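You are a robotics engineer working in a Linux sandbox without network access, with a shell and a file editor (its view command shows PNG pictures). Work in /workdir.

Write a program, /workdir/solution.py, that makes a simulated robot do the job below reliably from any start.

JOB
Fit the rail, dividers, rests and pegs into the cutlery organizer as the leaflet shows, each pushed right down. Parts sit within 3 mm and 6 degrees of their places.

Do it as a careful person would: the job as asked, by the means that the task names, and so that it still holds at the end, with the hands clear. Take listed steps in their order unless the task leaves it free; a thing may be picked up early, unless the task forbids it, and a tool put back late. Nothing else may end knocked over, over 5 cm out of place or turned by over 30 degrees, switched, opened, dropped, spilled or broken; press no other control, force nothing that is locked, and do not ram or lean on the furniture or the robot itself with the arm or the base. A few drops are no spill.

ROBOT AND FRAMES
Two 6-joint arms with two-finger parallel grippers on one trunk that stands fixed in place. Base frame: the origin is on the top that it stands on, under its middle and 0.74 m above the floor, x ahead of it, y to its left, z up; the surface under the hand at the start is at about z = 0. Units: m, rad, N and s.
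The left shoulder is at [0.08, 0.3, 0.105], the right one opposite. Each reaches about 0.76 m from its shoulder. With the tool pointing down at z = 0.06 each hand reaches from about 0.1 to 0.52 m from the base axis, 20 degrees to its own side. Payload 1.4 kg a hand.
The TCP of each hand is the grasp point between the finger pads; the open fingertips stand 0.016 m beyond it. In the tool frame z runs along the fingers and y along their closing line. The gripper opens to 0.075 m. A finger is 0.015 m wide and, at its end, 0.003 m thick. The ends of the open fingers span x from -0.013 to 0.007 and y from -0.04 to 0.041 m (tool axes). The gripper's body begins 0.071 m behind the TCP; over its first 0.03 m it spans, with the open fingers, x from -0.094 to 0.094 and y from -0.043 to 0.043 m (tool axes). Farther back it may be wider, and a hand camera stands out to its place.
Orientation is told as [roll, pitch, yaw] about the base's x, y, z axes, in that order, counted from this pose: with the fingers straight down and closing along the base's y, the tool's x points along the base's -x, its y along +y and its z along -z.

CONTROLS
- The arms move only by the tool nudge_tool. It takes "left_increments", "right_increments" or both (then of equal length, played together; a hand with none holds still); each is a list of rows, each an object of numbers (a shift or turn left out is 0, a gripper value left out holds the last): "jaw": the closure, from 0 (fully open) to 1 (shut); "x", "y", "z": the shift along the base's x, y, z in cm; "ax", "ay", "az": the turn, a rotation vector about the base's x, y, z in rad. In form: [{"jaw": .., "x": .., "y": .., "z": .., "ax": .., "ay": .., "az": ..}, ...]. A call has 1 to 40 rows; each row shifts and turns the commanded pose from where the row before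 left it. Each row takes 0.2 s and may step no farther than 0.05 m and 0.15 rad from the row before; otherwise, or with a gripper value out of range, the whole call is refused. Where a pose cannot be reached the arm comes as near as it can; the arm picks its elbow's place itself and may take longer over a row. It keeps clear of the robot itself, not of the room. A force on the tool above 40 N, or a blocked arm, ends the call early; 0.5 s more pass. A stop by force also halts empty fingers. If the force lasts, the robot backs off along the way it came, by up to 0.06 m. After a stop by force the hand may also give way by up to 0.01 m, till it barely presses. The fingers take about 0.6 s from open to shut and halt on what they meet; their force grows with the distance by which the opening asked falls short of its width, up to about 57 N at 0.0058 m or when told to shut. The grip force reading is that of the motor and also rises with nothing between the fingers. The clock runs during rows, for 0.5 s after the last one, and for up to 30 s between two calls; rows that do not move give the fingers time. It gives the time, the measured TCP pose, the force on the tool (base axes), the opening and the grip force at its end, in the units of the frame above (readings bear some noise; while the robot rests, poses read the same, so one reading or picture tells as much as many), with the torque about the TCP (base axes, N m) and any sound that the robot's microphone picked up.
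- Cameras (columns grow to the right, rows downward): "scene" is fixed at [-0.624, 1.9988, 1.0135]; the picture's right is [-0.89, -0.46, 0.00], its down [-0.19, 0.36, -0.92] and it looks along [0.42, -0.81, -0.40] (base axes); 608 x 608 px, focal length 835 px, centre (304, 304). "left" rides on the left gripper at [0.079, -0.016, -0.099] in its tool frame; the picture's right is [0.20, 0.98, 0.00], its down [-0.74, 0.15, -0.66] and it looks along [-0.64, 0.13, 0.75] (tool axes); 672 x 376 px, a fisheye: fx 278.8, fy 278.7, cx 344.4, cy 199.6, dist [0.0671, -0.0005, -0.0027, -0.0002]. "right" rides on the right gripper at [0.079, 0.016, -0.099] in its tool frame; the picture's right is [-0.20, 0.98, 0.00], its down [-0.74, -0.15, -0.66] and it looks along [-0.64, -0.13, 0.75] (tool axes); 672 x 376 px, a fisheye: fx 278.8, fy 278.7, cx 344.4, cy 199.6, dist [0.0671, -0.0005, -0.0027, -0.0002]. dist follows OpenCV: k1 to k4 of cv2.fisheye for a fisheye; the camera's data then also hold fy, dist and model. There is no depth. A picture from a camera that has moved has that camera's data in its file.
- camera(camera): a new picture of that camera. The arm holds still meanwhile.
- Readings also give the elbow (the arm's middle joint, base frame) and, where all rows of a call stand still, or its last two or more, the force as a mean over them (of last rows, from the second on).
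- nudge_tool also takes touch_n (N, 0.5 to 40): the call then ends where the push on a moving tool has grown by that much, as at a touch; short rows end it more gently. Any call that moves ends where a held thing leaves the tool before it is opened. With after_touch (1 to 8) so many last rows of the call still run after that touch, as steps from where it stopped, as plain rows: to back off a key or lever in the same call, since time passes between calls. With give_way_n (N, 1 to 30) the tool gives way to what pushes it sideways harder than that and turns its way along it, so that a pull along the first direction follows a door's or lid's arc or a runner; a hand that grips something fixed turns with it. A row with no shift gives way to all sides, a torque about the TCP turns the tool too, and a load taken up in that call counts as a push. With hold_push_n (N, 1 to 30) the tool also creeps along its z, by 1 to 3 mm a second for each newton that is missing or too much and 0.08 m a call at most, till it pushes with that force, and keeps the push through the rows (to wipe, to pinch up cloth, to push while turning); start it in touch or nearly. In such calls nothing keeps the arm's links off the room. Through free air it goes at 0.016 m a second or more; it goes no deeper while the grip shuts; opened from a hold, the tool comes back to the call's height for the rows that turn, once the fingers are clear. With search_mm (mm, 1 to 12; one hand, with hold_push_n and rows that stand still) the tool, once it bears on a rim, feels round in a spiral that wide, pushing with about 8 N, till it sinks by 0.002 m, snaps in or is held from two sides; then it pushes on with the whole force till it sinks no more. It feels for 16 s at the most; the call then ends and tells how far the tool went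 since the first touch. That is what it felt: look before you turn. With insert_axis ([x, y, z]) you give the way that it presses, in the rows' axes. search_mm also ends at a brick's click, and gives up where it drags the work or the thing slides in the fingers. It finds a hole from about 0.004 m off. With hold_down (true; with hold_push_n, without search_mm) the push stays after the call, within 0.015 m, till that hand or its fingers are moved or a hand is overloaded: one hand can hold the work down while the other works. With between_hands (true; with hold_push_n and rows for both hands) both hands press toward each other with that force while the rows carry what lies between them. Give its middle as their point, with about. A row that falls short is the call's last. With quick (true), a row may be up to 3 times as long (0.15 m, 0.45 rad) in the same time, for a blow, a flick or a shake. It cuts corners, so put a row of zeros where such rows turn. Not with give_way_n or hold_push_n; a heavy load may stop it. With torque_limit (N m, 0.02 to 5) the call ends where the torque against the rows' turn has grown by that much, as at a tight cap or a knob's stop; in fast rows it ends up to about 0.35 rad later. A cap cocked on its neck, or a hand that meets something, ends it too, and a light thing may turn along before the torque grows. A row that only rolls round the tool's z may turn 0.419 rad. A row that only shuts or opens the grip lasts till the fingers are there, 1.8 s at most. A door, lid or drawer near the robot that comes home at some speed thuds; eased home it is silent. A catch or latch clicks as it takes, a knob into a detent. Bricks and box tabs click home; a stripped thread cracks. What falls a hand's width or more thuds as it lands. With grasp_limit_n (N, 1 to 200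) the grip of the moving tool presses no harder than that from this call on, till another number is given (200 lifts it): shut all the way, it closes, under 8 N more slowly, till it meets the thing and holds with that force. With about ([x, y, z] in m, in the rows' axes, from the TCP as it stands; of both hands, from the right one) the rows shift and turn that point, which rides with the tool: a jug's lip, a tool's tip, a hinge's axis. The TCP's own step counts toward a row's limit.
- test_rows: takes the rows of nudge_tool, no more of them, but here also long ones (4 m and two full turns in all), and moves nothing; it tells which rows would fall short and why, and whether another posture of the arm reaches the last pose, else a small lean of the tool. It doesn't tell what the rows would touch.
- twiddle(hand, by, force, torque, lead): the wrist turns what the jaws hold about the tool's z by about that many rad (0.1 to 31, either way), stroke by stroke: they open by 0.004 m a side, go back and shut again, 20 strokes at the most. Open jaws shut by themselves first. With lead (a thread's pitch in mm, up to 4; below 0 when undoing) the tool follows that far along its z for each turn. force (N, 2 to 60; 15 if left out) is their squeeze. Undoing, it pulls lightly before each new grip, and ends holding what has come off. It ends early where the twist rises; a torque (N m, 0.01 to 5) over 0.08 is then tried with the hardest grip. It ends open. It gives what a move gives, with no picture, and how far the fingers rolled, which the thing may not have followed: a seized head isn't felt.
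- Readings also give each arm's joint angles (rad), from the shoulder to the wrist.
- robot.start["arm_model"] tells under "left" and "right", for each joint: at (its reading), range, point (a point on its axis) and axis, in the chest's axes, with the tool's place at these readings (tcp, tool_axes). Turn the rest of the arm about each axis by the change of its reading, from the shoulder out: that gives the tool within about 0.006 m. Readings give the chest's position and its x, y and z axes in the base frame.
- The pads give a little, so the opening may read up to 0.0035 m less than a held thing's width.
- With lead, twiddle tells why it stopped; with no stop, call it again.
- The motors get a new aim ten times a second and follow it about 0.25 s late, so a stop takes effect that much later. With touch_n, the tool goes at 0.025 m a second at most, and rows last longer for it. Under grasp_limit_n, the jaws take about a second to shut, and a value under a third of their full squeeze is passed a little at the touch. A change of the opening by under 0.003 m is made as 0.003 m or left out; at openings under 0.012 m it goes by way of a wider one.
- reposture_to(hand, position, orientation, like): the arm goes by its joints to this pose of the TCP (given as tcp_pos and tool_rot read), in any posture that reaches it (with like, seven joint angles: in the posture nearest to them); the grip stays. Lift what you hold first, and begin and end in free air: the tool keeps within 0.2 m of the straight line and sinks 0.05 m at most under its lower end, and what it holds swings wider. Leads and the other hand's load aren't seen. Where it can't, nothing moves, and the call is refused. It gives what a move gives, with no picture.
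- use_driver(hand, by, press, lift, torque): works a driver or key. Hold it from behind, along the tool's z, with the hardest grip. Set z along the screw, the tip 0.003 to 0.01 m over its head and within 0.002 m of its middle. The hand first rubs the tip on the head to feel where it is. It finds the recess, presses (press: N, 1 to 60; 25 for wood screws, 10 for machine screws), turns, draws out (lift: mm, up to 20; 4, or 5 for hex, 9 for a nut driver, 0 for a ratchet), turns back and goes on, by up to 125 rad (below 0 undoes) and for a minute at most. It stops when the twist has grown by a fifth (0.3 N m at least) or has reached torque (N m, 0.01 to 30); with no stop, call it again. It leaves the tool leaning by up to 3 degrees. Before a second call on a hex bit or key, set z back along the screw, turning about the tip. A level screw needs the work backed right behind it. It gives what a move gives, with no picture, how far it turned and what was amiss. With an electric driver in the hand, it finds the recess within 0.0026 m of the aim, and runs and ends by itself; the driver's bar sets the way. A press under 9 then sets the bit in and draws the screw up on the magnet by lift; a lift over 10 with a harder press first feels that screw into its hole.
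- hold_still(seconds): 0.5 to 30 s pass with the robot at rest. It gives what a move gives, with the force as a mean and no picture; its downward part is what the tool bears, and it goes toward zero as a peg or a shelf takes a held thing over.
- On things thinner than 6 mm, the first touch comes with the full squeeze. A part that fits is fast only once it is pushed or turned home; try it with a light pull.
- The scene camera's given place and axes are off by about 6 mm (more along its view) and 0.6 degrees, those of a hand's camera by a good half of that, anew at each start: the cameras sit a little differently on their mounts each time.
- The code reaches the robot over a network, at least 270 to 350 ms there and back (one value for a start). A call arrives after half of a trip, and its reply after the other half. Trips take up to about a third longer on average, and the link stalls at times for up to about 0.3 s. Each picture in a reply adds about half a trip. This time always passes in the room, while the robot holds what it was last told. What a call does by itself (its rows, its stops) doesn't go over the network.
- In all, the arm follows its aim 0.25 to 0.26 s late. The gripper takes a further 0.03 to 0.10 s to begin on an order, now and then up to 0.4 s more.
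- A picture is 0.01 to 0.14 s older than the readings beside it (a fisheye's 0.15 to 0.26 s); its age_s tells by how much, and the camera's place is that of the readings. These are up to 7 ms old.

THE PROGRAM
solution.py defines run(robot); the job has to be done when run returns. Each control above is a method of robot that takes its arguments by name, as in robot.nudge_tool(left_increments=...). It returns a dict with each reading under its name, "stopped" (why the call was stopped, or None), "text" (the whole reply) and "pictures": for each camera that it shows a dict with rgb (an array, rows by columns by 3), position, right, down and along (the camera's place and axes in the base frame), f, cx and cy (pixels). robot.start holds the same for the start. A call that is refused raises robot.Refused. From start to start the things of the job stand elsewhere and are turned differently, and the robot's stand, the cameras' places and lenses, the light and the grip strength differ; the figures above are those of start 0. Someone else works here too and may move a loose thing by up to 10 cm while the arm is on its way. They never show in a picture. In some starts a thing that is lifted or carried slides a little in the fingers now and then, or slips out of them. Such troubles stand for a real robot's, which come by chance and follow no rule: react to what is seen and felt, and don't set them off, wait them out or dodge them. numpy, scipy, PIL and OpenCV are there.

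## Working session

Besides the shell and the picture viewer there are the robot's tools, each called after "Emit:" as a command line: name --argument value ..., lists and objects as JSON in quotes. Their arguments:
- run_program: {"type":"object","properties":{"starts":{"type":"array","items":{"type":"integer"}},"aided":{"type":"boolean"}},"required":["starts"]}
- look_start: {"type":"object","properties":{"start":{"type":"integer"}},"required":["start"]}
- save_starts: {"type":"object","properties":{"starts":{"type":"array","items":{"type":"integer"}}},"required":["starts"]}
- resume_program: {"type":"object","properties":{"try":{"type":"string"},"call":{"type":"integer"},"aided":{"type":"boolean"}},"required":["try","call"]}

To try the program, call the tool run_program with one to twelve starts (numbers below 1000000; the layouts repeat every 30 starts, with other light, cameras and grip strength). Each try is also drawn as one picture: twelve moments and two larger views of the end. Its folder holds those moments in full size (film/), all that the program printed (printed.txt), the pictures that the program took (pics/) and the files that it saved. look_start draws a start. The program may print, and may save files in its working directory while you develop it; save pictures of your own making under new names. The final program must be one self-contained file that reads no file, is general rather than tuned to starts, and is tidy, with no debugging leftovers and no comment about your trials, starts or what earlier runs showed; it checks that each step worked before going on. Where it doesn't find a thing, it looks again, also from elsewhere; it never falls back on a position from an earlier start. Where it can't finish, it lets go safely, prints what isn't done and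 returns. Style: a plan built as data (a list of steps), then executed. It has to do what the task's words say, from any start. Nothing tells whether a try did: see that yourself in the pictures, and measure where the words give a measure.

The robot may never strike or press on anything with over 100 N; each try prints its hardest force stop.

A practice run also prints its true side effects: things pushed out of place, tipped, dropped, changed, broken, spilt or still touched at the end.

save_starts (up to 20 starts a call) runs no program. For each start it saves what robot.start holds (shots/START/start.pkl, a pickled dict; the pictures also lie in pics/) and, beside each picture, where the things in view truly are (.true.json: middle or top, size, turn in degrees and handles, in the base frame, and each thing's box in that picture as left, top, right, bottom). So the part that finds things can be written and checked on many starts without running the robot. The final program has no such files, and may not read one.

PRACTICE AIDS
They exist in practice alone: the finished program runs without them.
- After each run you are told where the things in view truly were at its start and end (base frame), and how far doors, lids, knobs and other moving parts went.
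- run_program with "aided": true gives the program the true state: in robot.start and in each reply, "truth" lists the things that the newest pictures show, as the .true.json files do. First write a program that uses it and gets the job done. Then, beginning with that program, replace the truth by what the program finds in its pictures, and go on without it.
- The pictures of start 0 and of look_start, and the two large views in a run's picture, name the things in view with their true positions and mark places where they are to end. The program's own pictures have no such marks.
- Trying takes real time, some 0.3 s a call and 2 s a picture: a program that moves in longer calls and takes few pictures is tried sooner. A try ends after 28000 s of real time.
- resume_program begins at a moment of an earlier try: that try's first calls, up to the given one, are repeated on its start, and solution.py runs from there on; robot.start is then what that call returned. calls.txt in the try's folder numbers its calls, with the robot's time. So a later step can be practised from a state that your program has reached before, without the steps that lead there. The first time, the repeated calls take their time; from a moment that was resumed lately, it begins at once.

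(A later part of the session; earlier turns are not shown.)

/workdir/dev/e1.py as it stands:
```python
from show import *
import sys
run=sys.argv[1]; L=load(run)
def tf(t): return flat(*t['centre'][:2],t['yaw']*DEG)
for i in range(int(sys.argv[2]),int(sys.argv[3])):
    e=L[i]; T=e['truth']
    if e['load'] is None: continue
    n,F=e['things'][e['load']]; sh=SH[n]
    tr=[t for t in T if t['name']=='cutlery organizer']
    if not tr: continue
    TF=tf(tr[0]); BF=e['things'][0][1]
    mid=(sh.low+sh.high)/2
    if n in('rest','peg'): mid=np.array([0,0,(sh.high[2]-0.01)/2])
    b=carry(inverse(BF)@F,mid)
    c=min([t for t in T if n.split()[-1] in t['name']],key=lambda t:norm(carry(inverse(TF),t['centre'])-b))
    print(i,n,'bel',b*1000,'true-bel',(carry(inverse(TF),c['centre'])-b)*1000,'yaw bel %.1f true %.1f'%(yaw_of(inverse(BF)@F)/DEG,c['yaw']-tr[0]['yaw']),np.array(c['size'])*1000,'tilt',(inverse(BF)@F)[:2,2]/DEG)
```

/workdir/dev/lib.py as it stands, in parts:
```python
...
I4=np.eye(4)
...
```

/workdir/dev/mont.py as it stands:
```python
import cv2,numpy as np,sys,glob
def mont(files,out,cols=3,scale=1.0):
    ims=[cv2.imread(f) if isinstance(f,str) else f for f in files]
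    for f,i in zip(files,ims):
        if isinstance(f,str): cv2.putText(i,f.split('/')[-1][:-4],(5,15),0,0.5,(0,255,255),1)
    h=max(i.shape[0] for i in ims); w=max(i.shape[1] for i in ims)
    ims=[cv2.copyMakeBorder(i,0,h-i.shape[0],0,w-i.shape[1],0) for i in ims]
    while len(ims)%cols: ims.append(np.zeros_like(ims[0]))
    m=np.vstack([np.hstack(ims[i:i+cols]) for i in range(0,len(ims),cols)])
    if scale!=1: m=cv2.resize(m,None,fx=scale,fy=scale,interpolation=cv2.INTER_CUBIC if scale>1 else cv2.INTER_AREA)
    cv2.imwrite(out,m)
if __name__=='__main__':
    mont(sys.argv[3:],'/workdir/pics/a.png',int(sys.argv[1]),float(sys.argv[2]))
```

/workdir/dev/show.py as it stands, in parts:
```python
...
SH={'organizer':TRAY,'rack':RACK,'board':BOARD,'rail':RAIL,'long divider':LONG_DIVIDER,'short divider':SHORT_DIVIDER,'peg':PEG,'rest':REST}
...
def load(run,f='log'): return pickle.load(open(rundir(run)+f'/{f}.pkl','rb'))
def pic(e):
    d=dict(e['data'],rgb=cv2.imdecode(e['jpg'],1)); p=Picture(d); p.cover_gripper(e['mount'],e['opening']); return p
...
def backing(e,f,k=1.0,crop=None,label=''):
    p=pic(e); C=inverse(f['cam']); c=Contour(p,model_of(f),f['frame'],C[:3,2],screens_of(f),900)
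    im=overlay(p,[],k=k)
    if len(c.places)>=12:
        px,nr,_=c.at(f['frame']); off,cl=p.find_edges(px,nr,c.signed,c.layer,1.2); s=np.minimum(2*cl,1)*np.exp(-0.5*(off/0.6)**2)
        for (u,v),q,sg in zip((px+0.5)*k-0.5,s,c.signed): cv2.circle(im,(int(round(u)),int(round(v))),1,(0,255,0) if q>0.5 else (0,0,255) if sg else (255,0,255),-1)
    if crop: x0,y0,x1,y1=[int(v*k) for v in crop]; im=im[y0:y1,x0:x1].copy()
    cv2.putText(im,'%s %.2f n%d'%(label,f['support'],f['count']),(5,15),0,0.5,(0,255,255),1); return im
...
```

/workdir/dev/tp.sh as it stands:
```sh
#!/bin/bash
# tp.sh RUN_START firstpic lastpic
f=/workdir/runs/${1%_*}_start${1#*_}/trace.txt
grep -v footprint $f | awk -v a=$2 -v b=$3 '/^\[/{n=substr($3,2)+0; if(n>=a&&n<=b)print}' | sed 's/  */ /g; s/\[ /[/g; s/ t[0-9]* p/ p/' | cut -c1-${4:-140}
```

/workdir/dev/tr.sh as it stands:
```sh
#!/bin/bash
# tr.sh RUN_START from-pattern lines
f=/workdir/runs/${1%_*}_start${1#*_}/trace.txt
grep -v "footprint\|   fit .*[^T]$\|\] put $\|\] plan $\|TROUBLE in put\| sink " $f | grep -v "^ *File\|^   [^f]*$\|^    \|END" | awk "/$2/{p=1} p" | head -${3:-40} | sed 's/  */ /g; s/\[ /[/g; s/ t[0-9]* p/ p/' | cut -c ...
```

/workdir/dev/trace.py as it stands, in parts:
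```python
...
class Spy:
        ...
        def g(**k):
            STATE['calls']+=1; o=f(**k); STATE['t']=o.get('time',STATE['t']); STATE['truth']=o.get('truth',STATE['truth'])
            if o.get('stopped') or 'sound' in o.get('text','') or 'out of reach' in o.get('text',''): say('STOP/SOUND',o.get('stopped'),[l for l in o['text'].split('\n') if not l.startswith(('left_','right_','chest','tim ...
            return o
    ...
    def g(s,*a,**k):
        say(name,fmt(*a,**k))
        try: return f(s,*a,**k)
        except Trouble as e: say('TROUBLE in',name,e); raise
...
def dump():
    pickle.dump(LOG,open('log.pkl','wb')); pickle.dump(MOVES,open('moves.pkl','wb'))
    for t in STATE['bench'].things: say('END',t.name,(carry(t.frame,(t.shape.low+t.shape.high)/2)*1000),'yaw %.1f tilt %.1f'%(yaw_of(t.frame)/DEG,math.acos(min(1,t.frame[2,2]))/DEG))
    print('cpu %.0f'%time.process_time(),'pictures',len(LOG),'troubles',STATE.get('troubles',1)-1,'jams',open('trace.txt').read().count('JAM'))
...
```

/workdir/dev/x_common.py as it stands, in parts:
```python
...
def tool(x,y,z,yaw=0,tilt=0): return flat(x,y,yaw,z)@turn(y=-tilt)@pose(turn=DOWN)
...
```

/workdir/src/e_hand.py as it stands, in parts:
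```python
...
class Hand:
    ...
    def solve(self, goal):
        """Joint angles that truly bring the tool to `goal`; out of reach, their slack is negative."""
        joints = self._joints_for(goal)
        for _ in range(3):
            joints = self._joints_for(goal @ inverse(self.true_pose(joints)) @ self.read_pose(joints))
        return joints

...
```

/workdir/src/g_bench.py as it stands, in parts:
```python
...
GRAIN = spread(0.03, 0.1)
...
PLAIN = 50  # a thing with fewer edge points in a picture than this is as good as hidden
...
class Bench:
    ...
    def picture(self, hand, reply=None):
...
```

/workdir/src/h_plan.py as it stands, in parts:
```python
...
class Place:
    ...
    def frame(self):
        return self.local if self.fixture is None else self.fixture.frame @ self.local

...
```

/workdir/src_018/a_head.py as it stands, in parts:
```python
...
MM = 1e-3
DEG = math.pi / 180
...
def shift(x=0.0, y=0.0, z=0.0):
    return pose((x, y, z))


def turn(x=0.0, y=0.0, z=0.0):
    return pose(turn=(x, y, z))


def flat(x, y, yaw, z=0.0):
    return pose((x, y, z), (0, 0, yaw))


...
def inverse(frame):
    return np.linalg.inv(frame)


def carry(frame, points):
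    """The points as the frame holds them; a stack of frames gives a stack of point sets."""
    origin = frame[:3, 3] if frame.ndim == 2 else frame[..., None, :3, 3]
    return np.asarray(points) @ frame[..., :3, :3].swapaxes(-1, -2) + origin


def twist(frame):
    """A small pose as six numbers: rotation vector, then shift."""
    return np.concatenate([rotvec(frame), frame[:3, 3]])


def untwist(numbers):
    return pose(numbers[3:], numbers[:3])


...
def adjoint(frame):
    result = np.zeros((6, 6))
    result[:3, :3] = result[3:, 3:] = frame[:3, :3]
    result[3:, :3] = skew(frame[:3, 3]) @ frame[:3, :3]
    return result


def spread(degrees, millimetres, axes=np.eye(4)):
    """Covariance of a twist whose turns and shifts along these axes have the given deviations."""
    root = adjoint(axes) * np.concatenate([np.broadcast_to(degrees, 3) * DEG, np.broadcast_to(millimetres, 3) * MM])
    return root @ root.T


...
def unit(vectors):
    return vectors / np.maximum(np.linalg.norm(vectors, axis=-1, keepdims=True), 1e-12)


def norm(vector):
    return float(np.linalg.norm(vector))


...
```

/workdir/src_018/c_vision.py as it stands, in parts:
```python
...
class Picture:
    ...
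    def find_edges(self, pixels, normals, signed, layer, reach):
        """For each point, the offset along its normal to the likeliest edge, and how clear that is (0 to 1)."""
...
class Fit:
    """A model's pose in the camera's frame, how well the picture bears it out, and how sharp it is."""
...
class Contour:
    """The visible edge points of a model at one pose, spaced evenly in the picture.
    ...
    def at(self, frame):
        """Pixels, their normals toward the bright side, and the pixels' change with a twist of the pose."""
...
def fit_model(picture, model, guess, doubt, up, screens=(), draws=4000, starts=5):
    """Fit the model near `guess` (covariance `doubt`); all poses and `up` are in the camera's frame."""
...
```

```bash
cd /workdir/dev; python3 e1.py 023_34 36 78 | awk 'NR%2==1' | cut -c1-140 | sed 's/\[248. *6. *44.\]//'; cd ..; dev/tr.sh 023_34 "long divider 1" 48 | grep -v watch
```

```text
36 long divider bel [287.194  62.031  60.541] true-bel [-0.959 -0.597  5.459] yaw bel -81.2 true -82.0  tilt [ 1.074 -3.386]
38 long divider bel [-122.159   -0.622   86.097] true-bel [0.961 0.756 6.903] yaw bel 89.6 true 89.0  tilt [0.139 0.17 ]
40 long divider bel [-122.477    3.158   66.373] true-bel [0.722 0.937 5.627] yaw bel 89.8 true 89.0  tilt [-0.08  -0.508]
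42 long divider bel [-121.815    4.049   53.877] true-bel [ 1.189 -0.805  5.123] yaw bel 90.0 true 90.0  tilt [-0.119 -7.674
44 long divider bel [-121.202    1.861   87.525] true-bel [ 1.273 -3.568  4.475] yaw bel 90.1 true 90.0  tilt [-0.249  0.182
46 long divider bel [-121.515    3.714   66.901] true-bel [ 0.595 -5.56   3.099] yaw bel 90.0 true 89.0  tilt [ 0.097 -2.278
48 long divider bel [-121.208    4.68    65.25 ] true-bel [ 1.279 -6.388  4.75 ] yaw bel 89.9 true 89.0  tilt [ 0.008 -0.984
50 long divider bel [-121.005    7.761   59.902] true-bel [ 0.937 -8.478  2.098] yaw bel 90.0 true 89.0  tilt [-0.108 -6.538
52 long divider bel [-122.344   -0.228   87.473] true-bel [  0.836 -11.8     2.527] yaw bel 89.9 true 90.0  tilt [-0.173  0.
54 long divider bel [-121.882    0.459   87.147] true-bel [  0.373 -12.486   2.853] yaw bel 90.0 true 90.0  tilt [-0.028  0.
56 long divider bel [-121.414   -0.833   87.841] true-bel [  1.035 -12.046   2.159] yaw bel 89.9 true 90.0  tilt [-0.097  0.
58 long divider bel [-121.731   -0.129   87.875] true-bel [  1.213 -11.76    2.125] yaw bel 90.1 true 90.0  tilt [0.281 0.05
60 long divider bel [-121.341   -1.136   88.289] true-bel [  0.962 -11.743   1.711] yaw bel 90.2 true 90.0  tilt [0.098 0.15
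62 long divider bel [-122.117   -0.496   87.068] true-bel [  0.469 -10.542   1.932] yaw bel 90.0 true 90.0  tilt [ 0.213 -0.
64 long divider bel [-122.072   -0.38    88.373] true-bel [  0.424 -10.658   2.627] yaw bel 90.4 true 90.0  tilt [0.052 0.00
66 long divider bel [-122.19    -1.037   94.759] true-bel [  0.542 -10.001   3.241] yaw bel 89.9 true 90.0  tilt [0.063 3.6 
68 long divider bel [-122.742   -3.419   61.564] true-bel [ 1.234 -8.609  6.436] yaw bel 90.0 true 90.0  tilt [0.15  9.377]
70 long divider bel [-121.923   -0.324   86.149] true-bel [ 1.127 -9.584  3.851] yaw bel 90.1 true 90.0  tilt [0.043 0.178]
72 long divider bel [-122.825   -1.472   95.721] true-bel [ 1.039 -8.575  5.279] yaw bel 89.6 true 89.0  tilt [0.18  5.376]
74 long divider bel [-122.08     7.783   56.872] true-bel [  0.587 -12.74   10.128] yaw bel 90.0 true 90.0  tilt [ 0.01  11.
76 long divider bel [287.011  61.126  89.811] true-bel [-1.61   6.25   5.189] yaw bel -82.7 true -83.0  tilt [-0.029 -2.409]
[115 p33] fit =========== long divider 1
[115 p33] pick long divider right cost 12.2 at [306.7 100.4 6. ] tool [-43.7 0. 35. ] tilt 0.05
[125 p36] pick done, slid [-0.6 -3.5 -0.8 -0.8 -0.4 4.3] w5.3
[125 p36] destination organizer [307.5 -311.7 15.3]
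[126 p36] insert organizer [307.5 -311.7 15.3]
[138 p38] thread gate 44 try [0. 0. 0.] read [2.8 0.6 27.7 2.7 0.1 29.7] F[4.1 -0.6 2.2] lag 8 free
[152 p41] thread gate 22 try [0. 0. 0.] read [2. 0.4 8.5 2. 0.7 8.4] F[-2.3 -0.7 12.3] lag -1 met [2.4 0.8 9.2 2.4 0.9 9. ] [0, 1]
[153 p42] jammed JAM
[168 p44] thread gate 44 try [0.1 -0.1 0.1] read [2.1 -0.7 26.7 2.1 -0.9 28.7] F[-0.4 -0.6 0.4] lag 8 free
[184 p49] thread gate 22 try [0. 0. 0.] read [7.5 0.5 13.4 7.4 -0.5 19.3] F[-0.6 0.8 9.3] lag 24 met [6.9 -0.7 15.4 6.8 -0.6 20.6] [0, 1]
[185 p50] jammed JAM
[193 p52] thread gate 44 try [0.1 -0.1 0.1] read [-2.3 -0.2 44.6 -2.3 0.1 41.5] F[-1. -0.3 1.1] lag -12 met [0.4 0.3 45.9 0.4 -0.2 45.6] [0]
[194 p53] jammed JAM
[199 p54] thread gate 44 try [-0.3 -0.3 0.2] read [-2.5 -0.6 45. -2.5 -0.7 41.9] F[-1.2 -0.4 -0.3] lag -13 met [-0.2 0.1 45.3 -0.2 0.1 45.7] [0]
[200 p55] jammed JAM
[209 p56] thread gate 44 try [-0.1 -0.6 0.4] read [-2.6 -0.2 44.3 -2.6 0.1 39.8] F[-2.1 0.2 2.8] lag -18 met [-1.9 -1.2 45.4 -1.9 -0.2 43. ] [0]
[210 p57] jammed JAM
[218 p58] thread gate 44 try [0.2 -0.5 0.4] read [-3.1 -0.8 43.9 -3.1 -0. 40.3] F[1.5 -0.2 3.6] lag -15 met [-1.8 -0.9 44.1 -1.8 0.2 42.5] [0]
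[219 p59] jammed JAM
[227 p60] thread gate 44 try [0.2 -0.5 0.4] read [-2.8 -0.8 43.4 -2.8 -0.3 39.7] F[-2.2 -0.1 4.4] lag -15 met [-1.6 -0.6 44.2 -1.6 -0.4 42.1] [0]
[228 p61] jammed JAM
[234 p62] thread gate 44 try [0.2 -0.5 0.4] read [-3.7 -0.7 43.7 -3.7 0.6 39.7] F[-0.1 0. 3.6] lag -16 met [-0.1 -0.3 44.2 -0.1 -0. 43.1] [0]
```

```bash
cd /workdir; dev/tp.sh 023_34 34 38 | grep -v "watch\|put\|insert"; cd dev; COLS=2 CROP=150,0,560,376 python3 show.py 023_34 1.4 35 36 38 52
```

```text
[117 p34] fit rack 0.78 n899 c2 [1. -1.4 1.4 -0.1 -0.1 -0. ] 
[117 p34] fit long divider 0.79 n236 c0 [-0. -0. -0.1 0.1 0. -0. ] 
[123 p35] fit rack 0.62 n900 c3 [0.6 0. -0.1 0.2 -0.1 -0. ] 
[123 p35] fit long divider 0.89 n89 c28 [-2.6 1.3 -6.7 -0.2 3.6 1.1] WIDE 
[125 p36] fit long divider 0.78 n152 c4 [0. -0.3 0.3 -0.5 -0.1 -0. ] 
[125 p36] pick done, slid [-0.6 -3.5 -0.8 -0.8 -0.4 4.3] w5.3
[125 p36] destination organizer [307.5 -311.7 15.3]
[127 p37] fit organizer 0.91 n900 c1 [-1.4 0.5 0.1 0.2 -0. -0.1] 
[127 p37] fit long divider 0.60 n151 c4 [-0.1 0.2 0.3 -0. 0.2 0. ] 
[129 p38] fit organizer 0.90 n900 c1 [0.1 0.2 -0.1 0.1 0.1 0.1] 
[129 p38] fit long divider 0.63 n150 c3 [-0. 0.2 0.2 0. 0. -0. ] 
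[138 p38] thread gate 44 try [0. 0. 0.] read [2.8 0.6 27.7 2.7 0.1 29.7] F[4.1 -0.6 2.2] lag 8 free
221
```

View /workdir/pics/a.png

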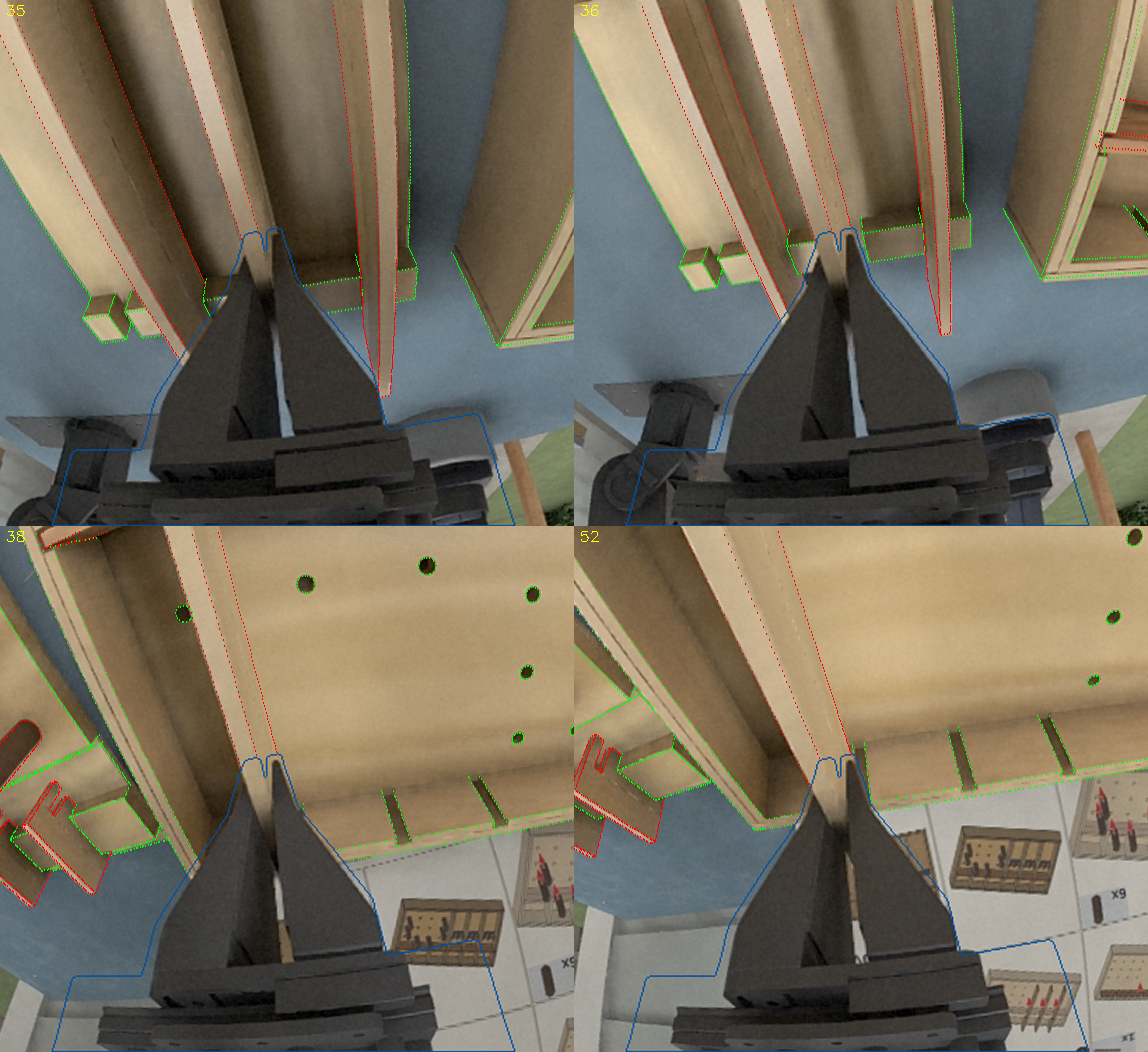

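```bash
cd /workdir/dev; python3 - <<'E'
from show import *
L=load('023_34')
for i in (35,36,37):
    for j,f in enumerate(L[i]['fits']):
        d=twist(inverse(f['guess'])@f['frame']); print(i,j,f['things'][f['thing']][0],'%.2f n%d c%.0f'%(f['support'],f['count'],f['cost']),f['wide'],np.r_[d[3:]*1000,d[:3]/DEG].round(1))
fs=[f for f in L[35]['fits'] if f['things'][f['thing']][0]!='rack']
mont([backing(L[35],f,3,(230,0,380,190),'') for f in fs[1:]],'/workdir/pics/a.png',3)
E
```

```text
35 0 rack 0.62 n900 c3 False [ 0.6  0.  -0.1  0.2 -0.1 -0. ]
35 1 long divider 0.59 n85 c1 False [ 0.  -0.1 -0.5  0.  -0.   0.1]
35 2 long divider 0.59 n85 c1 False [ 0.  -0.1 -0.5  0.  -0.   0.1]
35 3 long divider 0.89 n89 c28 True [-2.6  1.3 -6.7 -0.2  3.6  1.1]
35 4 long divider 0.89 n90 c23 True [-8.1  1.5 -7.7 -0.2  3.3  1. ]
36 0 long divider 0.78 n152 c4 False [ 0.  -0.3  0.3 -0.5 -0.1 -0. ]
36 1 long divider 0.78 n152 c4 False [ 0.  -0.3  0.3 -0.5 -0.1 -0. ]
36 2 long divider 0.79 n150 c4 True [-0.2 -0.4  0.5 -0.6  0.3 -0. ]
36 3 long divider 0.79 n150 c3 True [-0.3 -0.4  0.5 -0.6  0.3 -0. ]
37 0 organizer 0.91 n900 c1 False [-1.4  0.5  0.1  0.2 -0.  -0.1]
37 1 long divider 0.60 n151 c4 False [-0.1  0.2  0.3 -0.   0.2  0. ]
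37 2 long divider 0.60 n151 c4 False [-0.1  0.2  0.3 -0.   0.2  0. ]
37 3 long divider 0.63 n150 c1 True [-0.3 -0.   1.4 -0.   0.4  0. ]
37 4 long divider 0.64 n149 c0 True [ 1.  -0.1  1.6 -0.   0.5 -0. ]
```

View /workdir/pics/a.png

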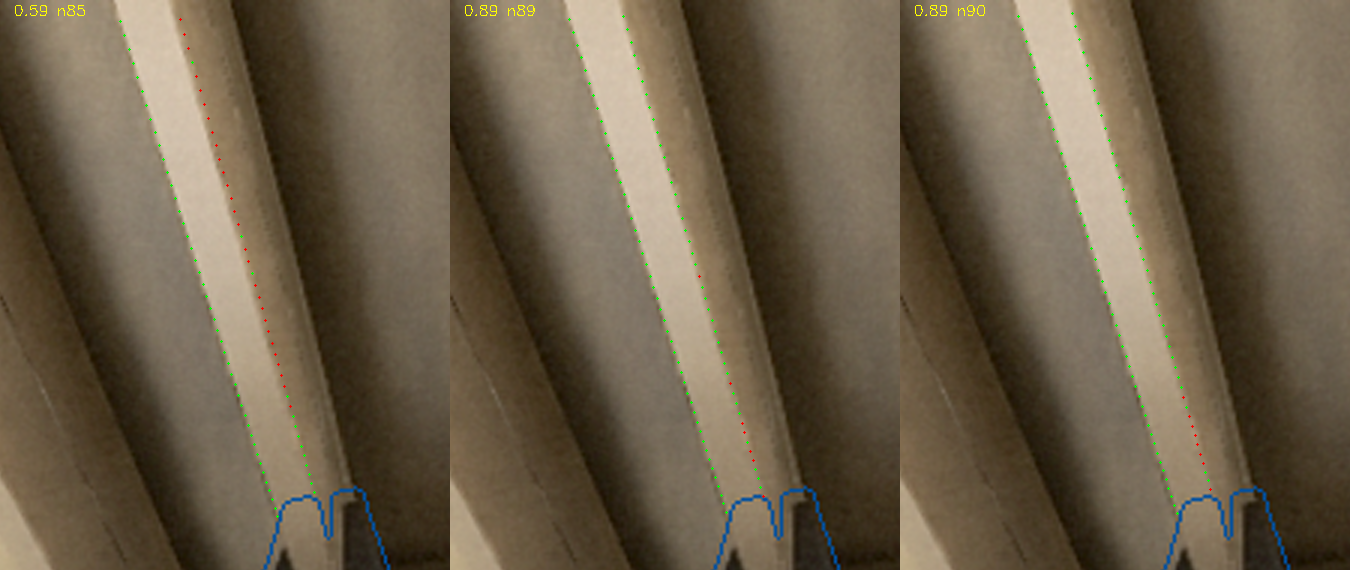

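```bash
cd /workdir/dev; cat > c0.py <<'E'
# collect carries: pictures of held parts with the true centre in the camera frame
from show import *
def tf(t): return flat(*t['centre'][:2],t['yaw']*DEG)
def mid_of(n):
    sh=SH[n]; return np.array([0,0,(sh.high[2]-0.01)/2]) if n in('rest','peg') else (sh.low+sh.high)/2
out=[]
for d in sorted(glob.glob('/workdir/runs/02[13]_start*/log.pkl')):
    run=d.split('/')[-2]; L=pickle.load(open(d,'rb'))
    for i in range(1,len(L)):
        k=L[i]['load']
        if k is None or L[i-1]['load'] is not None: continue
        n=L[i]['things'][k][0]; seq=[]
        for e in L[i-1:i+4]:
            if seq and e['load']!=k: break
            fs=[f for f in e['fits'] if f['thing']==k]
            if not fs: break
            f=fs[0]; tr=[t for t in e['truth'] if t['name']=='cutlery organizer']; true=None
            if tr and any(g['thing']==0 and g['support']>0.55 for g in e['fits']) and len(seq)>1:
                X=e['things'][0][1]@inverse(tf(tr[0])); b=carry(e['things'][k][1],mid_of(n))
                cs=[carry(X,t['centre']) for t in e['truth'] if n.split()[-1] in t['name']]
                if cs:
                    c=min(cs,key=lambda c:norm(c-b))
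                    if norm(c-b)<0.02 and norm(b[:2]-X[:2,:2]@tr[0]['centre'][:2]-X[:2,3])<0.2: true=carry(inverse(e['cam']),c)
            seq.append(dict(jpg=e['jpg'],data=e['data'],mount=f['mount'],opening=e['opening'],guess=f['guess'],doubt=f['doubt'],up=inverse(f['cam'])[:3,2],screens=[(m,inverse(f['cam'])@g) for j,(m,g) in enumerate(f['things']) if j!=k],true=true))
        if sum(s['true'] is not None for s in seq)>=2: out.append(dict(run=run,i=i-1,name=n,mid=mid_of(n),seq=seq))
import collections; print(collections.Counter(c['name'] for c in out))
for j in (0,1): pickle.dump(out[j::2],open(f'/tmp/carries{j}.pkl','wb'))
E
python3 c0.py; ls -la /tmp/carries*; df -h /workdir | tail -1
cat > c1.py <<'E'
# replay of the held-part estimate; usage: c1.py half variant mode
from show import *
import lib
half,variant,mode=sys.argv[1:4]
CFG=dict(first_wide=True,margin=(0.04,7))
if variant!='old': exec(open('v_%s.py'%variant).read(),vars(lib)); CFG.update(getattr(lib,'CFG',{}))
C=pickle.load(open(f'/tmp/carries{half}.pkl','rb')); rng=np.random.default_rng(int(half)); res=[]
only=os.environ.get('ONLY')
for c in C:
    kick=rng.standard_normal(3)
    if only and c['name'].split()[0] not in only: continue
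    sh=SH[c['name']]; F=c['seq'][0]['guess']; P=c['seq'][0]['doubt']; errs=[]; wides=0; sup=[]
    for j,s in enumerate(c['seq']):
        p=pic(s); T=inverse(s['mount']); scr=[(SH[m],g) for m,g in s['screens']]
        if mode=='slide' and j==2: F=T@shift(kick[0]*2*MM,0,-(5+2*kick[1])*MM)@turn(y=kick[2]*3*DEG)@inverse(T)@F
        def fit(up=0):
            D=P+adjoint(F)@GRAIN@adjoint(F).T+up; f=lib.fit_model(p,[(sh,I4)],F,D,s['up'],scr); f.D=D; f.up=up; return f
        best=fit()
        if best.count>PLAIN and (j or CFG['first_wide']):
            for deg,mm in ((2,1.5),(8,6)):
                if best.support<0.8 or best.cost>12:
                    w=fit(spread((0,deg,0),(mm,0,mm),T))
                    if w.count>PLAIN and w.merit>max(best.merit+CFG['margin'][0]+CFG['margin'][1]/w.count,0.45): best=w
        if best.count>PLAIN and best.support>=0.45 and best.cost<=40:
            wides+=np.ndim(best.up)>0; Q=P+best.up; step=twist(best.frame@inverse(F))
            F=untwist(Q@np.linalg.solve(best.D,step))@F
            P=Q-Q@np.linalg.solve(np.eye(6)+best.information@best.D,best.information)@Q; P=(P+P.T)/2
        sup.append(best.support)
        if j==3 or j==len(c['seq'])-1 and j<3: Fm=F; break
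    true=np.mean([s['true'] for s in c['seq'] if s['true'] is not None],0)
    e=Fm[:3,:3].T@(carry(Fm,c['mid'])-true)*1000
    if c['name']=='peg':
        x=unit(np.cross(T[:3,1],Fm[:3,2])); R=np.array([x,np.cross(Fm[:3,2],x),Fm[:3,2]]); e=R@(carry(Fm,c['mid'])-true)*1000
    res.append((c['run'],c['i'],c['name'],e,wides,np.mean(sup),twist(inverse(T)@Fm@inverse(c['seq'][0]['guess'])@T)[1]/DEG))
pickle.dump(res,open(f'/tmp/res_{variant}_{mode}_{half}.pkl','wb'))
E
cat > c2.sh <<'E'
#!/bin/bash
# c2.sh variant mode
cd /workdir/dev; export OMP_NUM_THREADS=1 OPENBLAS_NUM_THREADS=1
python3 c1.py 0 $1 $2 & python3 c1.py 1 $1 $2; wait
python3 - <<P
import pickle,numpy as np
R=sum((pickle.load(open('/tmp/res_$1_$2_%d.pkl'%h,'rb')) for h in (0,1)),[])
print('== $1 $2')
for n in sorted(set(r[2] for r in R)):
    S=[r for r in R if r[2]==n]; E=np.array([r[3] for r in S])
    print('%-13s n%d mean %s rms %s >2mm %d >3.5 %d wides %d sup %.2f rot %.2f'%(n,len(S),E.mean(0).round(1),np.sqrt((E**2).mean(0)).round(2),(np.linalg.norm(E,axis=1)>2).sum(),(np.linalg.norm(E,axis=1)>3.5).sum(),sum(r[4]>0 for r in S),np.mean([r[5] for r in S]),np.std([r[6] for r in S])))
P
E
chmod +x c2.sh; time ./c2.sh old none
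```

```text
Counter({'peg': 102, 'long divider': 55, 'rest': 54, 'short divider': 36, 'rail': 18})
-rw-r--r-- 1 agent agent 248517196 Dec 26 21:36 /tmp/carries0.pkl
-rw-r--r-- 1 agent agent 248359142 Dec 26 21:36 /tmp/carries1.pkl
/dev/vda        252G  6.9G   75G   9% /
== old none
long divider  n55 mean [ 0.1  0.2 -0.2] rms [0.79 0.52 1.93] >2mm 10 >3.5 4 wides 12 sup 0.79 rot 1.40
peg           n102 mean [ 0.3 -0.2 -0.1] rms [0.63 0.63 0.37] >2mm 2 >3.5 0 wides 1 sup 0.68 rot 0.21
rail          n18 mean [-0.8 -0.1  0.6] rms [1.33 0.38 0.89] >2mm 3 >3.5 1 wides 4 sup 0.80 rot 1.39
rest          n54 mean [-0.3  0.1 -0.5] rms [1.06 0.84 0.78] >2mm 12 >3.5 0 wides 14 sup 0.74 rot 0.70
short divider n36 mean [-0.2 -0.1  0.6] rms [0.87 0.7  1.44] >2mm 9 >3.5 2 wides 6 sup 0.74 rot 0.79
real	1m1.387s
user	1m54.096s
sys	0m4.597s
```

```bash
cd /workdir/dev; cat > v_a.py <<'E'
import os
CFG=dict(first_wide=False,margin=eval(os.environ.get('MARGIN','0.04,7')))
SW=eval(os.environ.get('SW','0.2,0.15')); SC=float(os.environ.get('SC',0))
def refine(picture, model, frame, guess, doubt, up, screens, reaches, limit):
    contour = Contour(picture, model, frame, up, screens, limit)
    if len(contour.places) < 12:
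        return Fit(frame)
    prior = np.eye(7); prior[:6,:6] = np.linalg.inv(doubt); swell = 0.0
    for reach in reaches:
        pixels, normals, motion = contour.at(frame)
        rows = np.einsum("ni,nij->nj", normals, motion)
        scale = np.linalg.norm(rows[:, 3:], axis=1) * MM
        rows = np.column_stack([rows, contour.signed * np.hypot(SW[0], SW[1] * scale)])
        offsets, clear = picture.find_edges(pixels + swell * rows[:, 6:] * normals, normals, contour.signed, contour.layer, reach)
        away, step = np.append(twist(frame @ inverse(guess)), swell), np.zeros(7)
        width = np.hypot(0.3 * reach, SC * scale)
        trust = min(1, 100 / len(pixels)) / (width / 1.2) ** 2
        for _ in range(5):
            weights = trust * clear / (1 + ((offsets - rows @ step) / width) ** 2) ** 2
            information = rows.T @ (rows * weights[:, None])
            step = np.linalg.solve(information + prior, rows.T @ (weights * offsets) - prior @ away)
        frame, swell = untwist(step[:6]) @ frame, swell + step[6]
    tolerance = np.hypot(0.55, 0.2 * scale)
    support = np.average(np.minimum(2 * clear, 1) * np.exp(-0.5 * ((offsets - rows @ step) / tolerance) ** 2),
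                         weights=np.where(contour.signed, 1, 0.6))
    information = information[:6, :6] - np.outer(information[6, :6], information[6, :6]) / (information[6, 6] + 1)
    return Fit(frame, support, len(pixels), information, (away + step) @ prior @ (away + step))
E
SW=0.001,0 ./c2.sh a none; SW=0.2,0.1 ./c2.sh a none;  SW=0.2,0.1 SC=0.2 ./c2.sh a none; SW=0.001,0 SC=0.2 ./c2.sh a none
```

```text
== a none
long divider  n55 mean [0.1 0.1 0.2] rms [0.68 0.43 1.16] >2mm 6 >3.5 0 wides 9 sup 0.78 rot 0.81
peg           n102 mean [ 0.3 -0.2 -0.1] rms [0.63 0.63 0.37] >2mm 2 >3.5 0 wides 1 sup 0.68 rot 0.21
rail          n18 mean [-0.9 -0.1  0.6] rms [1.49 0.38 0.89] >2mm 3 >3.5 1 wides 4 sup 0.79 rot 1.38
rest          n54 mean [-0.3  0.1 -0.5] rms [1.08 0.84 0.78] >2mm 12 >3.5 0 wides 15 sup 0.74 rot 0.73
short divider n36 mean [-0.2 -0.1  0.6] rms [0.87 0.7  1.43] >2mm 9 >3.5 2 wides 6 sup 0.74 rot 0.79
== a none
long divider  n55 mean [0.2 0.1 0.1] rms [0.7  0.43 0.99] >2mm 6 >3.5 0 wides 11 sup 0.80 rot 0.74
peg           n102 mean [-0.1 -0.2  0.2] rms [0.5  0.63 0.31] >2mm 0 >3.5 0 wides 0 sup 0.69 rot 0.17
rail          n18 mean [-0.6 -0.1  0.3] rms [1.18 0.36 0.65] >2mm 2 >3.5 0 wides 3 sup 0.80 rot 1.37
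rest          n54 mean [-0.3  0.1 -0.3] rms [1.06 0.87 0.77] >2mm 11 >3.5 1 wides 8 sup 0.75 rot 0.77
short divider n36 mean [-0.2 -0.1  0.6] rms [0.8  0.69 1.45] >2mm 9 >3.5 2 wides 7 sup 0.74 rot 0.86
== a none
long divider  n55 mean [0.2 0.2 0. ] rms [0.69 0.43 0.97] >2mm 5 >3.5 0 wides 8 sup 0.81 rot 0.71
peg           n102 mean [-0.1 -0.2  0.2] rms [0.49 0.63 0.3 ] >2mm 0 >3.5 0 wides 0 sup 0.70 rot 0.16
rail          n18 mean [-0.6 -0.1  0.2] rms [1.14 0.37 0.58] >2mm 2 >3.5 0 wides 3 sup 0.80 rot 1.32
rest          n54 mean [-0.2  0.1 -0.3] rms [0.94 0.86 0.78] >2mm 10 >3.5 0 wides 7 sup 0.75 rot 0.92
short divider n36 mean [-0.2 -0.1  0.7] rms [0.77 0.71 1.44] >2mm 8 >3.5 2 wides 4 sup 0.75 rot 0.86
== a none
long divider  n55 mean [0.2 0.1 0.1] rms [0.69 0.43 1.06] >2mm 5 >3.5 0 wides 9 sup 0.79 rot 0.74
peg           n102 mean [ 0.2 -0.2 -0.1] rms [0.61 0.63 0.36] >2mm 1 >3.5 0 wides 1 sup 0.68 rot 0.20
rail          n18 mean [-0.7 -0.1  0.3] rms [1.3  0.37 0.59] >2mm 2 >3.5 1 wides 4 sup 0.80 rot 1.34
rest          n54 mean [-0.3  0.1 -0.6] rms [1.07 0.85 0.82] >2mm 13 >3.5 0 wides 10 sup 0.74 rot 1.32
short divider n36 mean [-0.2 -0.1  0.7] rms [0.77 0.7  1.49] >2mm 9 >3.5 2 wides 5 sup 0.75 rot 0.84
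```

```bash
cd /workdir/dev; SW=0.3,0.15 SC=0.25 ./c2.sh a none; cat > c3.py <<'E'
import pickle,sys,numpy as np
R=sum((pickle.load(open('/tmp/res_%s_%s_%d.pkl'%(sys.argv[1],sys.argv[2],h),'rb')) for h in (0,1)),[])
for r in sorted(R,key=lambda r:r[2]):
    if np.linalg.norm(r[3])>float(sys.argv[3]): print(r[0],r[1],r[2],r[3].round(1),'w',r[4],'sup %.2f rot %.1f'%r[5:7])
E
python3 c3.py a none 2.1; SW=0.3,0.15 SC=0.25 ./c2.sh a slide; ./c2.sh old slide
```

```text
== a none
long divider  n55 mean [0.2 0.1 0. ] rms [0.7  0.42 0.94] >2mm 5 >3.5 0 wides 7 sup 0.81 rot 0.75
peg           n102 mean [-0.2 -0.2  0.2] rms [0.5  0.63 0.32] >2mm 0 >3.5 0 wides 0 sup 0.70 rot 0.15
rail          n18 mean [-0.5 -0.1  0.1] rms [1.06 0.36 0.6 ] >2mm 2 >3.5 0 wides 3 sup 0.81 rot 1.30
rest          n54 mean [-0.2  0.1 -0.4] rms [1.26 0.87 0.95] >2mm 12 >3.5 2 wides 8 sup 0.75 rot 1.01
short divider n36 mean [-0.1 -0.1  0.7] rms [0.81 0.71 1.44] >2mm 8 >3.5 2 wides 2 sup 0.75 rot 0.81
023_start43 39 long divider [0.1 0.5 2.5] w 1 sup 0.86 rot -1.2
023_start46 21 long divider [ 1.2 -0.2  1.8] w 1 sup 0.92 rot 4.1
021_start7 30 long divider [1.2 0.1 2.1] w 1 sup 0.89 rot 1.5
023_start39 46 long divider [ 1.2 -0.4  2.4] w 0 sup 0.86 rot 0.3
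023_start45 29 long divider [1.9 0.6 2.3] w 0 sup 0.72 rot -0.1
023_start44 15 rail [-2.2 -0.4  0.6] w 0 sup 0.81 rot -0.1
023_start48 15 rail [-2.8 -0.3 -1.5] w 1 sup 0.77 rot 4.4
021_start12 74 rest [-1.3 -1.6 -0.7] w 0 sup 0.74 rot -0.7
021_start2 85 rest [-2.3 -0.2 -2.3] w 0 sup 0.80 rot -1.0
023_start45 82 rest [-0.6  2.4 -0.5] w 0 sup 0.75 rot 0.0
021_start11 75 rest [-2.9 -0.6 -0.9] w 1 sup 0.77 rot -0.9
021_start2 73 rest [-2.   1.4 -1.9] w 0 sup 0.79 rot -0.6
021_start5 78 rest [-1.9  0.2 -1.3] w 0 sup 0.69 rot -0.6
023_start38 82 rest [-2.2 -0.9 -0.7] w 0 sup 0.82 rot -0.1
023_start40 109 rest [ 3.6 -0.4 -3.5] w 0 sup 0.65 rot 0.0
023_start43 91 rest [-1.   0.5 -1.9] w 0 sup 0.83 rot -0.9
023_start44 64 rest [-1.8 -1.4 -1. ] w 0 sup 0.75 rot -0.6
023_start45 97 rest [ 1.7 -1.6 -1.7] w 0 sup 0.77 rot -0.7
023_start48 95 rest [ 4.2  0.5 -0.1] w 1 sup 0.67 rot -0.9
021_start1 58 short divider [-1.5 -1.2  4.2] w 0 sup 0.68 rot 0.2
021_start7 54 short divider [0.4 0.  2.6] w 0 sup 0.69 rot 0.1
023_start39 55 short divider [-0.4 -1.2  2.3] w 1 sup 0.73 rot -2.5
023_start40 84 short divider [0.6 0.8 2. ] w 0 sup 0.79 rot 0.3
021_start1 72 short divider [-0.2 -0.5  3.7] w 0 sup 0.78 rot 0.7
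023_start30 67 short divider [-1.6 -1.2  1. ] w 0 sup 0.67 rot 0.1
023_start40 70 short divider [0.4 0.1 2.3] w 0 sup 0.72 rot 0.6
023_start45 74 short divider [-0.2 -0.4  2.5] w 0 sup 0.80 rot 0.5
== a slide
long divider  n55 mean [-0.1  0.1  1.6] rms [1.22 0.38 2.19] >2mm 30 >3.5 7 wides 53 sup 0.82 rot 1.17
peg           n102 mean [-0.9 -0.2  1.9] rms [1.53 0.63 3.14] >2mm 50 >3.5 32 wides 71 sup 0.68 rot 1.97
rail          n18 mean [-1.3 -0.1  0.2] rms [1.7  0.38 1.16] >2mm 8 >3.5 0 wides 18 sup 0.81 rot 1.41
rest          n54 mean [-0.1  0.1  0.3] rms [0.94 0.88 0.97] >2mm 8 >3.5 1 wides 53 sup 0.75 rot 1.82
short divider n36 mean [-0.3 -0.1  1.8] rms [0.99 0.72 2.38] >2mm 21 >3.5 8 wides 33 sup 0.75 rot 1.70
== old slide
long divider  n55 mean [-0.1  0.2  1.9] rms [1.34 0.48 3.37] >2mm 35 >3.5 19 wides 48 sup 0.79 rot 1.42
peg           n102 mean [-0.1 -0.2  1.4] rms [1.5  0.63 2.94] >2mm 44 >3.5 29 wides 76 sup 0.67 rot 2.02
rail          n18 mean [-1.9 -0.1  0.3] rms [2.37 0.38 1.13] >2mm 11 >3.5 3 wides 18 sup 0.80 rot 1.50
rest          n54 mean [-0.1  0.1  0.2] rms [0.93 0.86 1.27] >2mm 11 >3.5 3 wides 52 sup 0.73 rot 2.61
short divider n36 mean [-0.2 -0.1  1.9] rms [1.15 0.72 2.5 ] >2mm 23 >3.5 8 wides 33 sup 0.74 rot 1.91
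```

```bash
cd /workdir/dev; cat > e4.py <<'E'
from show import *
def tf(t): return flat(*t['centre'][:2],t['yaw']*DEG)
def mid_of(n):
    sh=SH[n]; return np.array([0,0,(sh.high[2]-0.01)/2]) if n in('rest','peg') else (sh.low+sh.high)/2
for d in sorted(glob.glob('/workdir/runs/0*_start*/log.pkl')):
    run=d.split('/')[-2]
    if int(run[:3])<int(sys.argv[1]): continue
    L=pickle.load(open(d,'rb')); nc=0
    for i in range(1,len(L)):
        k=L[i]['load']
        if k is None or L[i-1]['load'] is not None: continue
        n=L[i]['things'][k][0]; fs=[f for f in L[i-1]['fits'] if f['thing']==k]
        if not fs: continue
        nc+=1; g=carry(fs[0]['mount']@fs[0]['guess'],mid_of(n)); out=[]
        for e in L[i+1:i+3]:
            if e['load']!=k or not e['truth']: break
            tr=[t for t in e['truth'] if t['name']=='cutlery organizer']
            if not tr or not any(f['thing']==0 and f['support']>0.55 for f in e['fits']): continue
            X=e['things'][0][1]@inverse(tf(tr[0])); tool=e['cam']@inverse(e['mount'])
            cs=[(carry(inverse(tool)@X,t['centre']),t['tilt']) for t in e['truth'] if n.split()[-1] in t['name']]
            if cs:
                c,tl=min(cs,key=lambda c:norm(c[0]-g)); out.append(((c-g)*1000,-tool[2,:3],tl))
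        if out and 3.5<norm(out[0][0])<30 and norm(out[-1][0])>3.5: print(run,i,n,out[0][0].round(1),out[-1][0].round(1),'g',out[0][1].round(2),'tilt',out[0][2])
E
python3 e4.py 18
```

```text
018_start1 55 long divider [-0.8 -0.6  6.1] [-0.8 -0.6  6.1] g [-0.09  0.    1.  ] tilt 5
018_start12 127 rest [-4.5 -1.7  1.7] [-4.5 -1.9  2.3] g [0.49 0.   0.87] tilt 34
018_start12 146 rest [-4.3  1.4  0.5] [-4.6  1.8  0.3] g [ 0.45 -0.01  0.89] tilt 63
018_start2 17 rail [ 2.3 -0.   7.2] [ 3.  -0.5  7. ] g [ 0.21 -0.03  0.98] tilt 3
018_start2 37 long divider [-5.   0.9  0.1] [-5.2  1.3 -0.7] g [-0.09 -0.01  1.  ] tilt 1
018_start2 57 long divider [-5.2  1.2  1.1] [-5.6  1.9  0.7] g [-0.09 -0.    1.  ] tilt 0
018_start2 132 short divider [-0.4  1.2  4. ] [-0.6  0.6  3.4] g [ 0.35 -0.    0.93] tilt 2
018_start2 156 rest [1.1 1.4 8.6] [1.5 1.  8.5] g [ 0.38 -0.    0.93] tilt 6
018_start2 170 rest [-8.1 -0.6 -2.4] [-7.3 -0.1 -1.7] g [ 0.44 -0.01  0.9 ] tilt 86
018_start4 132 rest [-7.   0.1  0.7] [-7.5 -0.7 -0. ] g [ 0.3  -0.03  0.95] tilt 78
018_start5 199 rest [-3.6 -0.  -0.2] [-4.   0.5 -0.3] g [-0.11  0.02  0.99] tilt 23
018_start6 84 rest [ 1.8 -0.4  5.6] [2.4 0.2 5.5] g [0.18 0.02 0.98] tilt 1
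021_start1 59 short divider [ 1.  -2.1  3.4] [ 0.3 -2.   3.5] g [ 0.05 -0.01  1.  ] tilt 2
021_start1 73 short divider [ 2.  -0.8  4.7] [ 2.3 -0.9  4.9] g [ 0.35 -0.    0.94] tilt 1
021_start2 51 long divider [0.7 0.1 4.4] [ 1.1 -0.   4.7] g [0.21 0.   0.98] tilt 1
021_start2 67 short divider [1.3 1.  8.9] [1.4 0.9 8.9] g [0.35 0.   0.94] tilt 4
021_start2 94 rest [-5.1  0.1  3.6] [-5.1  0.1  3.6] g [ 0.03 -0.05  1.  ] tilt 89
021_start7 75 rest [0.2 0.4 4.8] [0.1 1.  4.8] g [0.38 0.   0.92] tilt 2
023_start34 82 long divider [-6.1  0.6  3.2] [-5.8  0.5  3.7] g [-0.15  0.02  0.99] tilt 1
023_start39 15 rail [ 3.5 -0.5  4. ] [ 3.5 -0.6  3.5] g [ 0.35 -0.    0.94] tilt 4
023_start40 110 rest [ 3.9 -0.1 -5.1] [ 3.6 -0.1 -6. ] g [ 0.16 -0.    0.99] tilt 2
023_start45 17 rail [2.5 0.1 4.4] [2.9 0.2 3.4] g [0.35 0.   0.94] tilt 0
023_start45 30 long divider [-2.5  0.3  2.9] [-2.   0.7  3.2] g [-0.1  0.   1. ] tilt 3
023_start46 22 long divider [-1.1  0.1  6.2] [-1.3 -0.3  5.6] g [-0.3  -0.01  0.95] tilt 5
023_start48 16 rail [0.4 0.3 4.8] [1.1 0.4 5. ] g [ 0.21 -0.    0.98] tilt 2
023_start48 81 rest [ 3.6 -0.9  5.2] [ 3.4 -0.4  5. ] g [0.46 0.   0.89] tilt 0
023_start49 78 rest [1.8 0.8 5. ] [ 1.8 -0.1  4.7] g [0.49 0.01 0.87] tilt 1
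```

```bash
cd /workdir/dev; python3 - <<'E'
s=open('c1.py').read()
s=s.replace("shift(kick[0]*2*MM,0,-(5+2*kick[1])*MM)@turn(y=kick[2]*3*DEG)","shift(-(1.2+kick[0])*MM,0,-(6+1.8*kick[1])*MM)@turn(y=kick[2]*2.5*DEG)")
s=s.replace("for deg,mm in ((2,1.5),(8,6)):\n                if best.support<0.8 or best.cost>12:\n                    w=fit(spread((0,deg,0),(mm,0,mm),T))",
"for deg,mx,mz in eval(os.environ.get('H','(2,1.5,1.5),(8,6,6)')):\n                if best.support<float(os.environ.get('GOOD',0.8)) or best.cost>12:\n                    w=fit(spread((0,deg,0),(mx,0,mz),T))")
s=s.replace("res.append(","if c['run']=='023_start40' and c['i']==109 or (c['run'],c['i']) in (('021_start7',74),('023_start48',80),('023_start49',77)): continue\n    res.append(")
open('c1.py','w').write(s)
E
export SW=0.2,0.1 SC=0.2
for m in none slide; do H="(4,0.5,0.5),(3,1.5,6)" ./c2.sh a $m;  GOOD=0.9 MARGIN=0.02,3 H="(4,0.5,0.5),(3,1.5,6)" ./c2.sh a $m; done
```

```text
== a none
long divider  n55 mean [ 0.2  0.2 -0.1] rms [0.93 0.43 0.84] >2mm 3 >3.5 1 wides 9 sup 0.81 rot 1.01
peg           n102 mean [-0.1 -0.2  0.2] rms [0.49 0.63 0.3 ] >2mm 0 >3.5 0 wides 0 sup 0.70 rot 0.16
rail          n18 mean [-0.5 -0.1  0.3] rms [1.04 0.36 0.6 ] >2mm 2 >3.5 0 wides 3 sup 0.80 rot 1.18
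rest          n50 mean [-0.3  0.  -0.3] rms [0.91 0.88 0.81] >2mm 9 >3.5 0 wides 4 sup 0.75 rot 0.70
short divider n36 mean [-0.2 -0.1  0.7] rms [0.76 0.7  1.5 ] >2mm 8 >3.5 2 wides 4 sup 0.75 rot 0.78
== a none
long divider  n55 mean [0.4 0.1 0.3] rms [0.93 0.41 1.13] >2mm 9 >3.5 1 wides 25 sup 0.81 rot 1.11
peg           n102 mean [-0.1 -0.2  0.2] rms [0.63 0.63 0.74] >2mm 4 >3.5 2 wides 8 sup 0.70 rot 0.49
rail          n18 mean [-0.9 -0.1  0.1] rms [1.43 0.36 0.9 ] >2mm 5 >3.5 1 wides 9 sup 0.81 rot 1.34
rest          n50 mean [-0.3  0.  -0.3] rms [0.95 0.89 0.71] >2mm 8 >3.5 0 wides 13 sup 0.76 rot 0.65
short divider n36 mean [-0.1 -0.1  0.7] rms [0.83 0.72 1.3 ] >2mm 9 >3.5 0 wides 10 sup 0.75 rot 1.45
== a slide
long divider  n55 mean [0.1 0.1 1.1] rms [0.74 0.4  1.92] >2mm 15 >3.5 4 wides 52 sup 0.81 rot 1.26
peg           n102 mean [-0.1 -0.2  2.3] rms [1.09 0.63 3.85] >2mm 45 >3.5 38 wides 69 sup 0.68 rot 1.54
rail          n18 mean [-0.5 -0.  -0.3] rms [1.93 0.37 1.31] >2mm 7 >3.5 1 wides 18 sup 0.81 rot 1.38
rest          n50 mean [-0.2  0.1 -0.1] rms [1.03 0.88 0.88] >2mm 9 >3.5 2 wides 49 sup 0.75 rot 1.95
short divider n36 mean [-0.1 -0.1  1.6] rms [1.26 0.71 3.14] >2mm 12 >3.5 5 wides 33 sup 0.75 rot 1.32
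== a slide
long divider  n55 mean [0.2 0.1 0.9] rms [0.7  0.39 1.64] >2mm 16 >3.5 1 wides 55 sup 0.81 rot 1.06
peg           n102 mean [-0.1 -0.2  0.9] rms [0.93 0.63 2.29] >2mm 21 >3.5 13 wides 95 sup 0.69 rot 1.30
rail          n18 mean [-0.6 -0.  -0.3] rms [1.95 0.37 1.28] >2mm 7 >3.5 1 wides 18 sup 0.81 rot 1.39
rest          n50 mean [-0.3  0.  -0.2] rms [1.05 0.89 0.76] >2mm 9 >3.5 1 wides 50 sup 0.76 rot 2.12
short divider n36 mean [-0.2 -0.1  1.2] rms [1.12 0.72 2.67] >2mm 10 >3.5 3 wides 35 sup 0.75 rot 1.35
```

```bash
cd /workdir/dev; export SW=0.2,0.1 SC=0.2
for m in none slide; do GOOD=0.85 MARGIN=0.025,5.5 H="(4,0.5,0.5),(3,1.5,6)" ./c2.sh a $m; done
```

```text
== a none
long divider  n55 mean [0.3 0.1 0.1] rms [0.97 0.42 1.02] >2mm 6 >3.5 1 wides 17 sup 0.81 rot 1.09
peg           n102 mean [-0.1 -0.2  0.2] rms [0.49 0.63 0.3 ] >2mm 0 >3.5 0 wides 0 sup 0.70 rot 0.16
rail          n18 mean [-0.6 -0.1  0.3] rms [1.2  0.36 0.6 ] >2mm 3 >3.5 0 wides 5 sup 0.80 rot 1.19
rest          n50 mean [-0.3  0.  -0.4] rms [1.04 0.9  0.81] >2mm 11 >3.5 0 wides 8 sup 0.75 rot 1.18
short divider n36 mean [-0.  -0.1  0.6] rms [0.83 0.7  1.26] >2mm 8 >3.5 0 wides 8 sup 0.75 rot 1.21
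== a slide
long divider  n55 mean [0.2 0.1 0.9] rms [0.71 0.4  1.61] >2mm 15 >3.5 1 wides 55 sup 0.81 rot 1.05
peg           n102 mean [-0.2 -0.2  1.5] rms [1.01 0.63 3.18] >2mm 29 >3.5 22 wides 85 sup 0.69 rot 1.13
rail          n18 mean [-0.5 -0.  -0.3] rms [1.93 0.37 1.31] >2mm 7 >3.5 1 wides 18 sup 0.81 rot 1.38
rest          n50 mean [-0.2  0.  -0.1] rms [0.99 0.89 0.83] >2mm 7 >3.5 2 wides 50 sup 0.76 rot 1.94
short divider n36 mean [-0.1 -0.1  1.5] rms [1.27 0.71 3.01] >2mm 11 >3.5 5 wides 34 sup 0.75 rot 1.46
```

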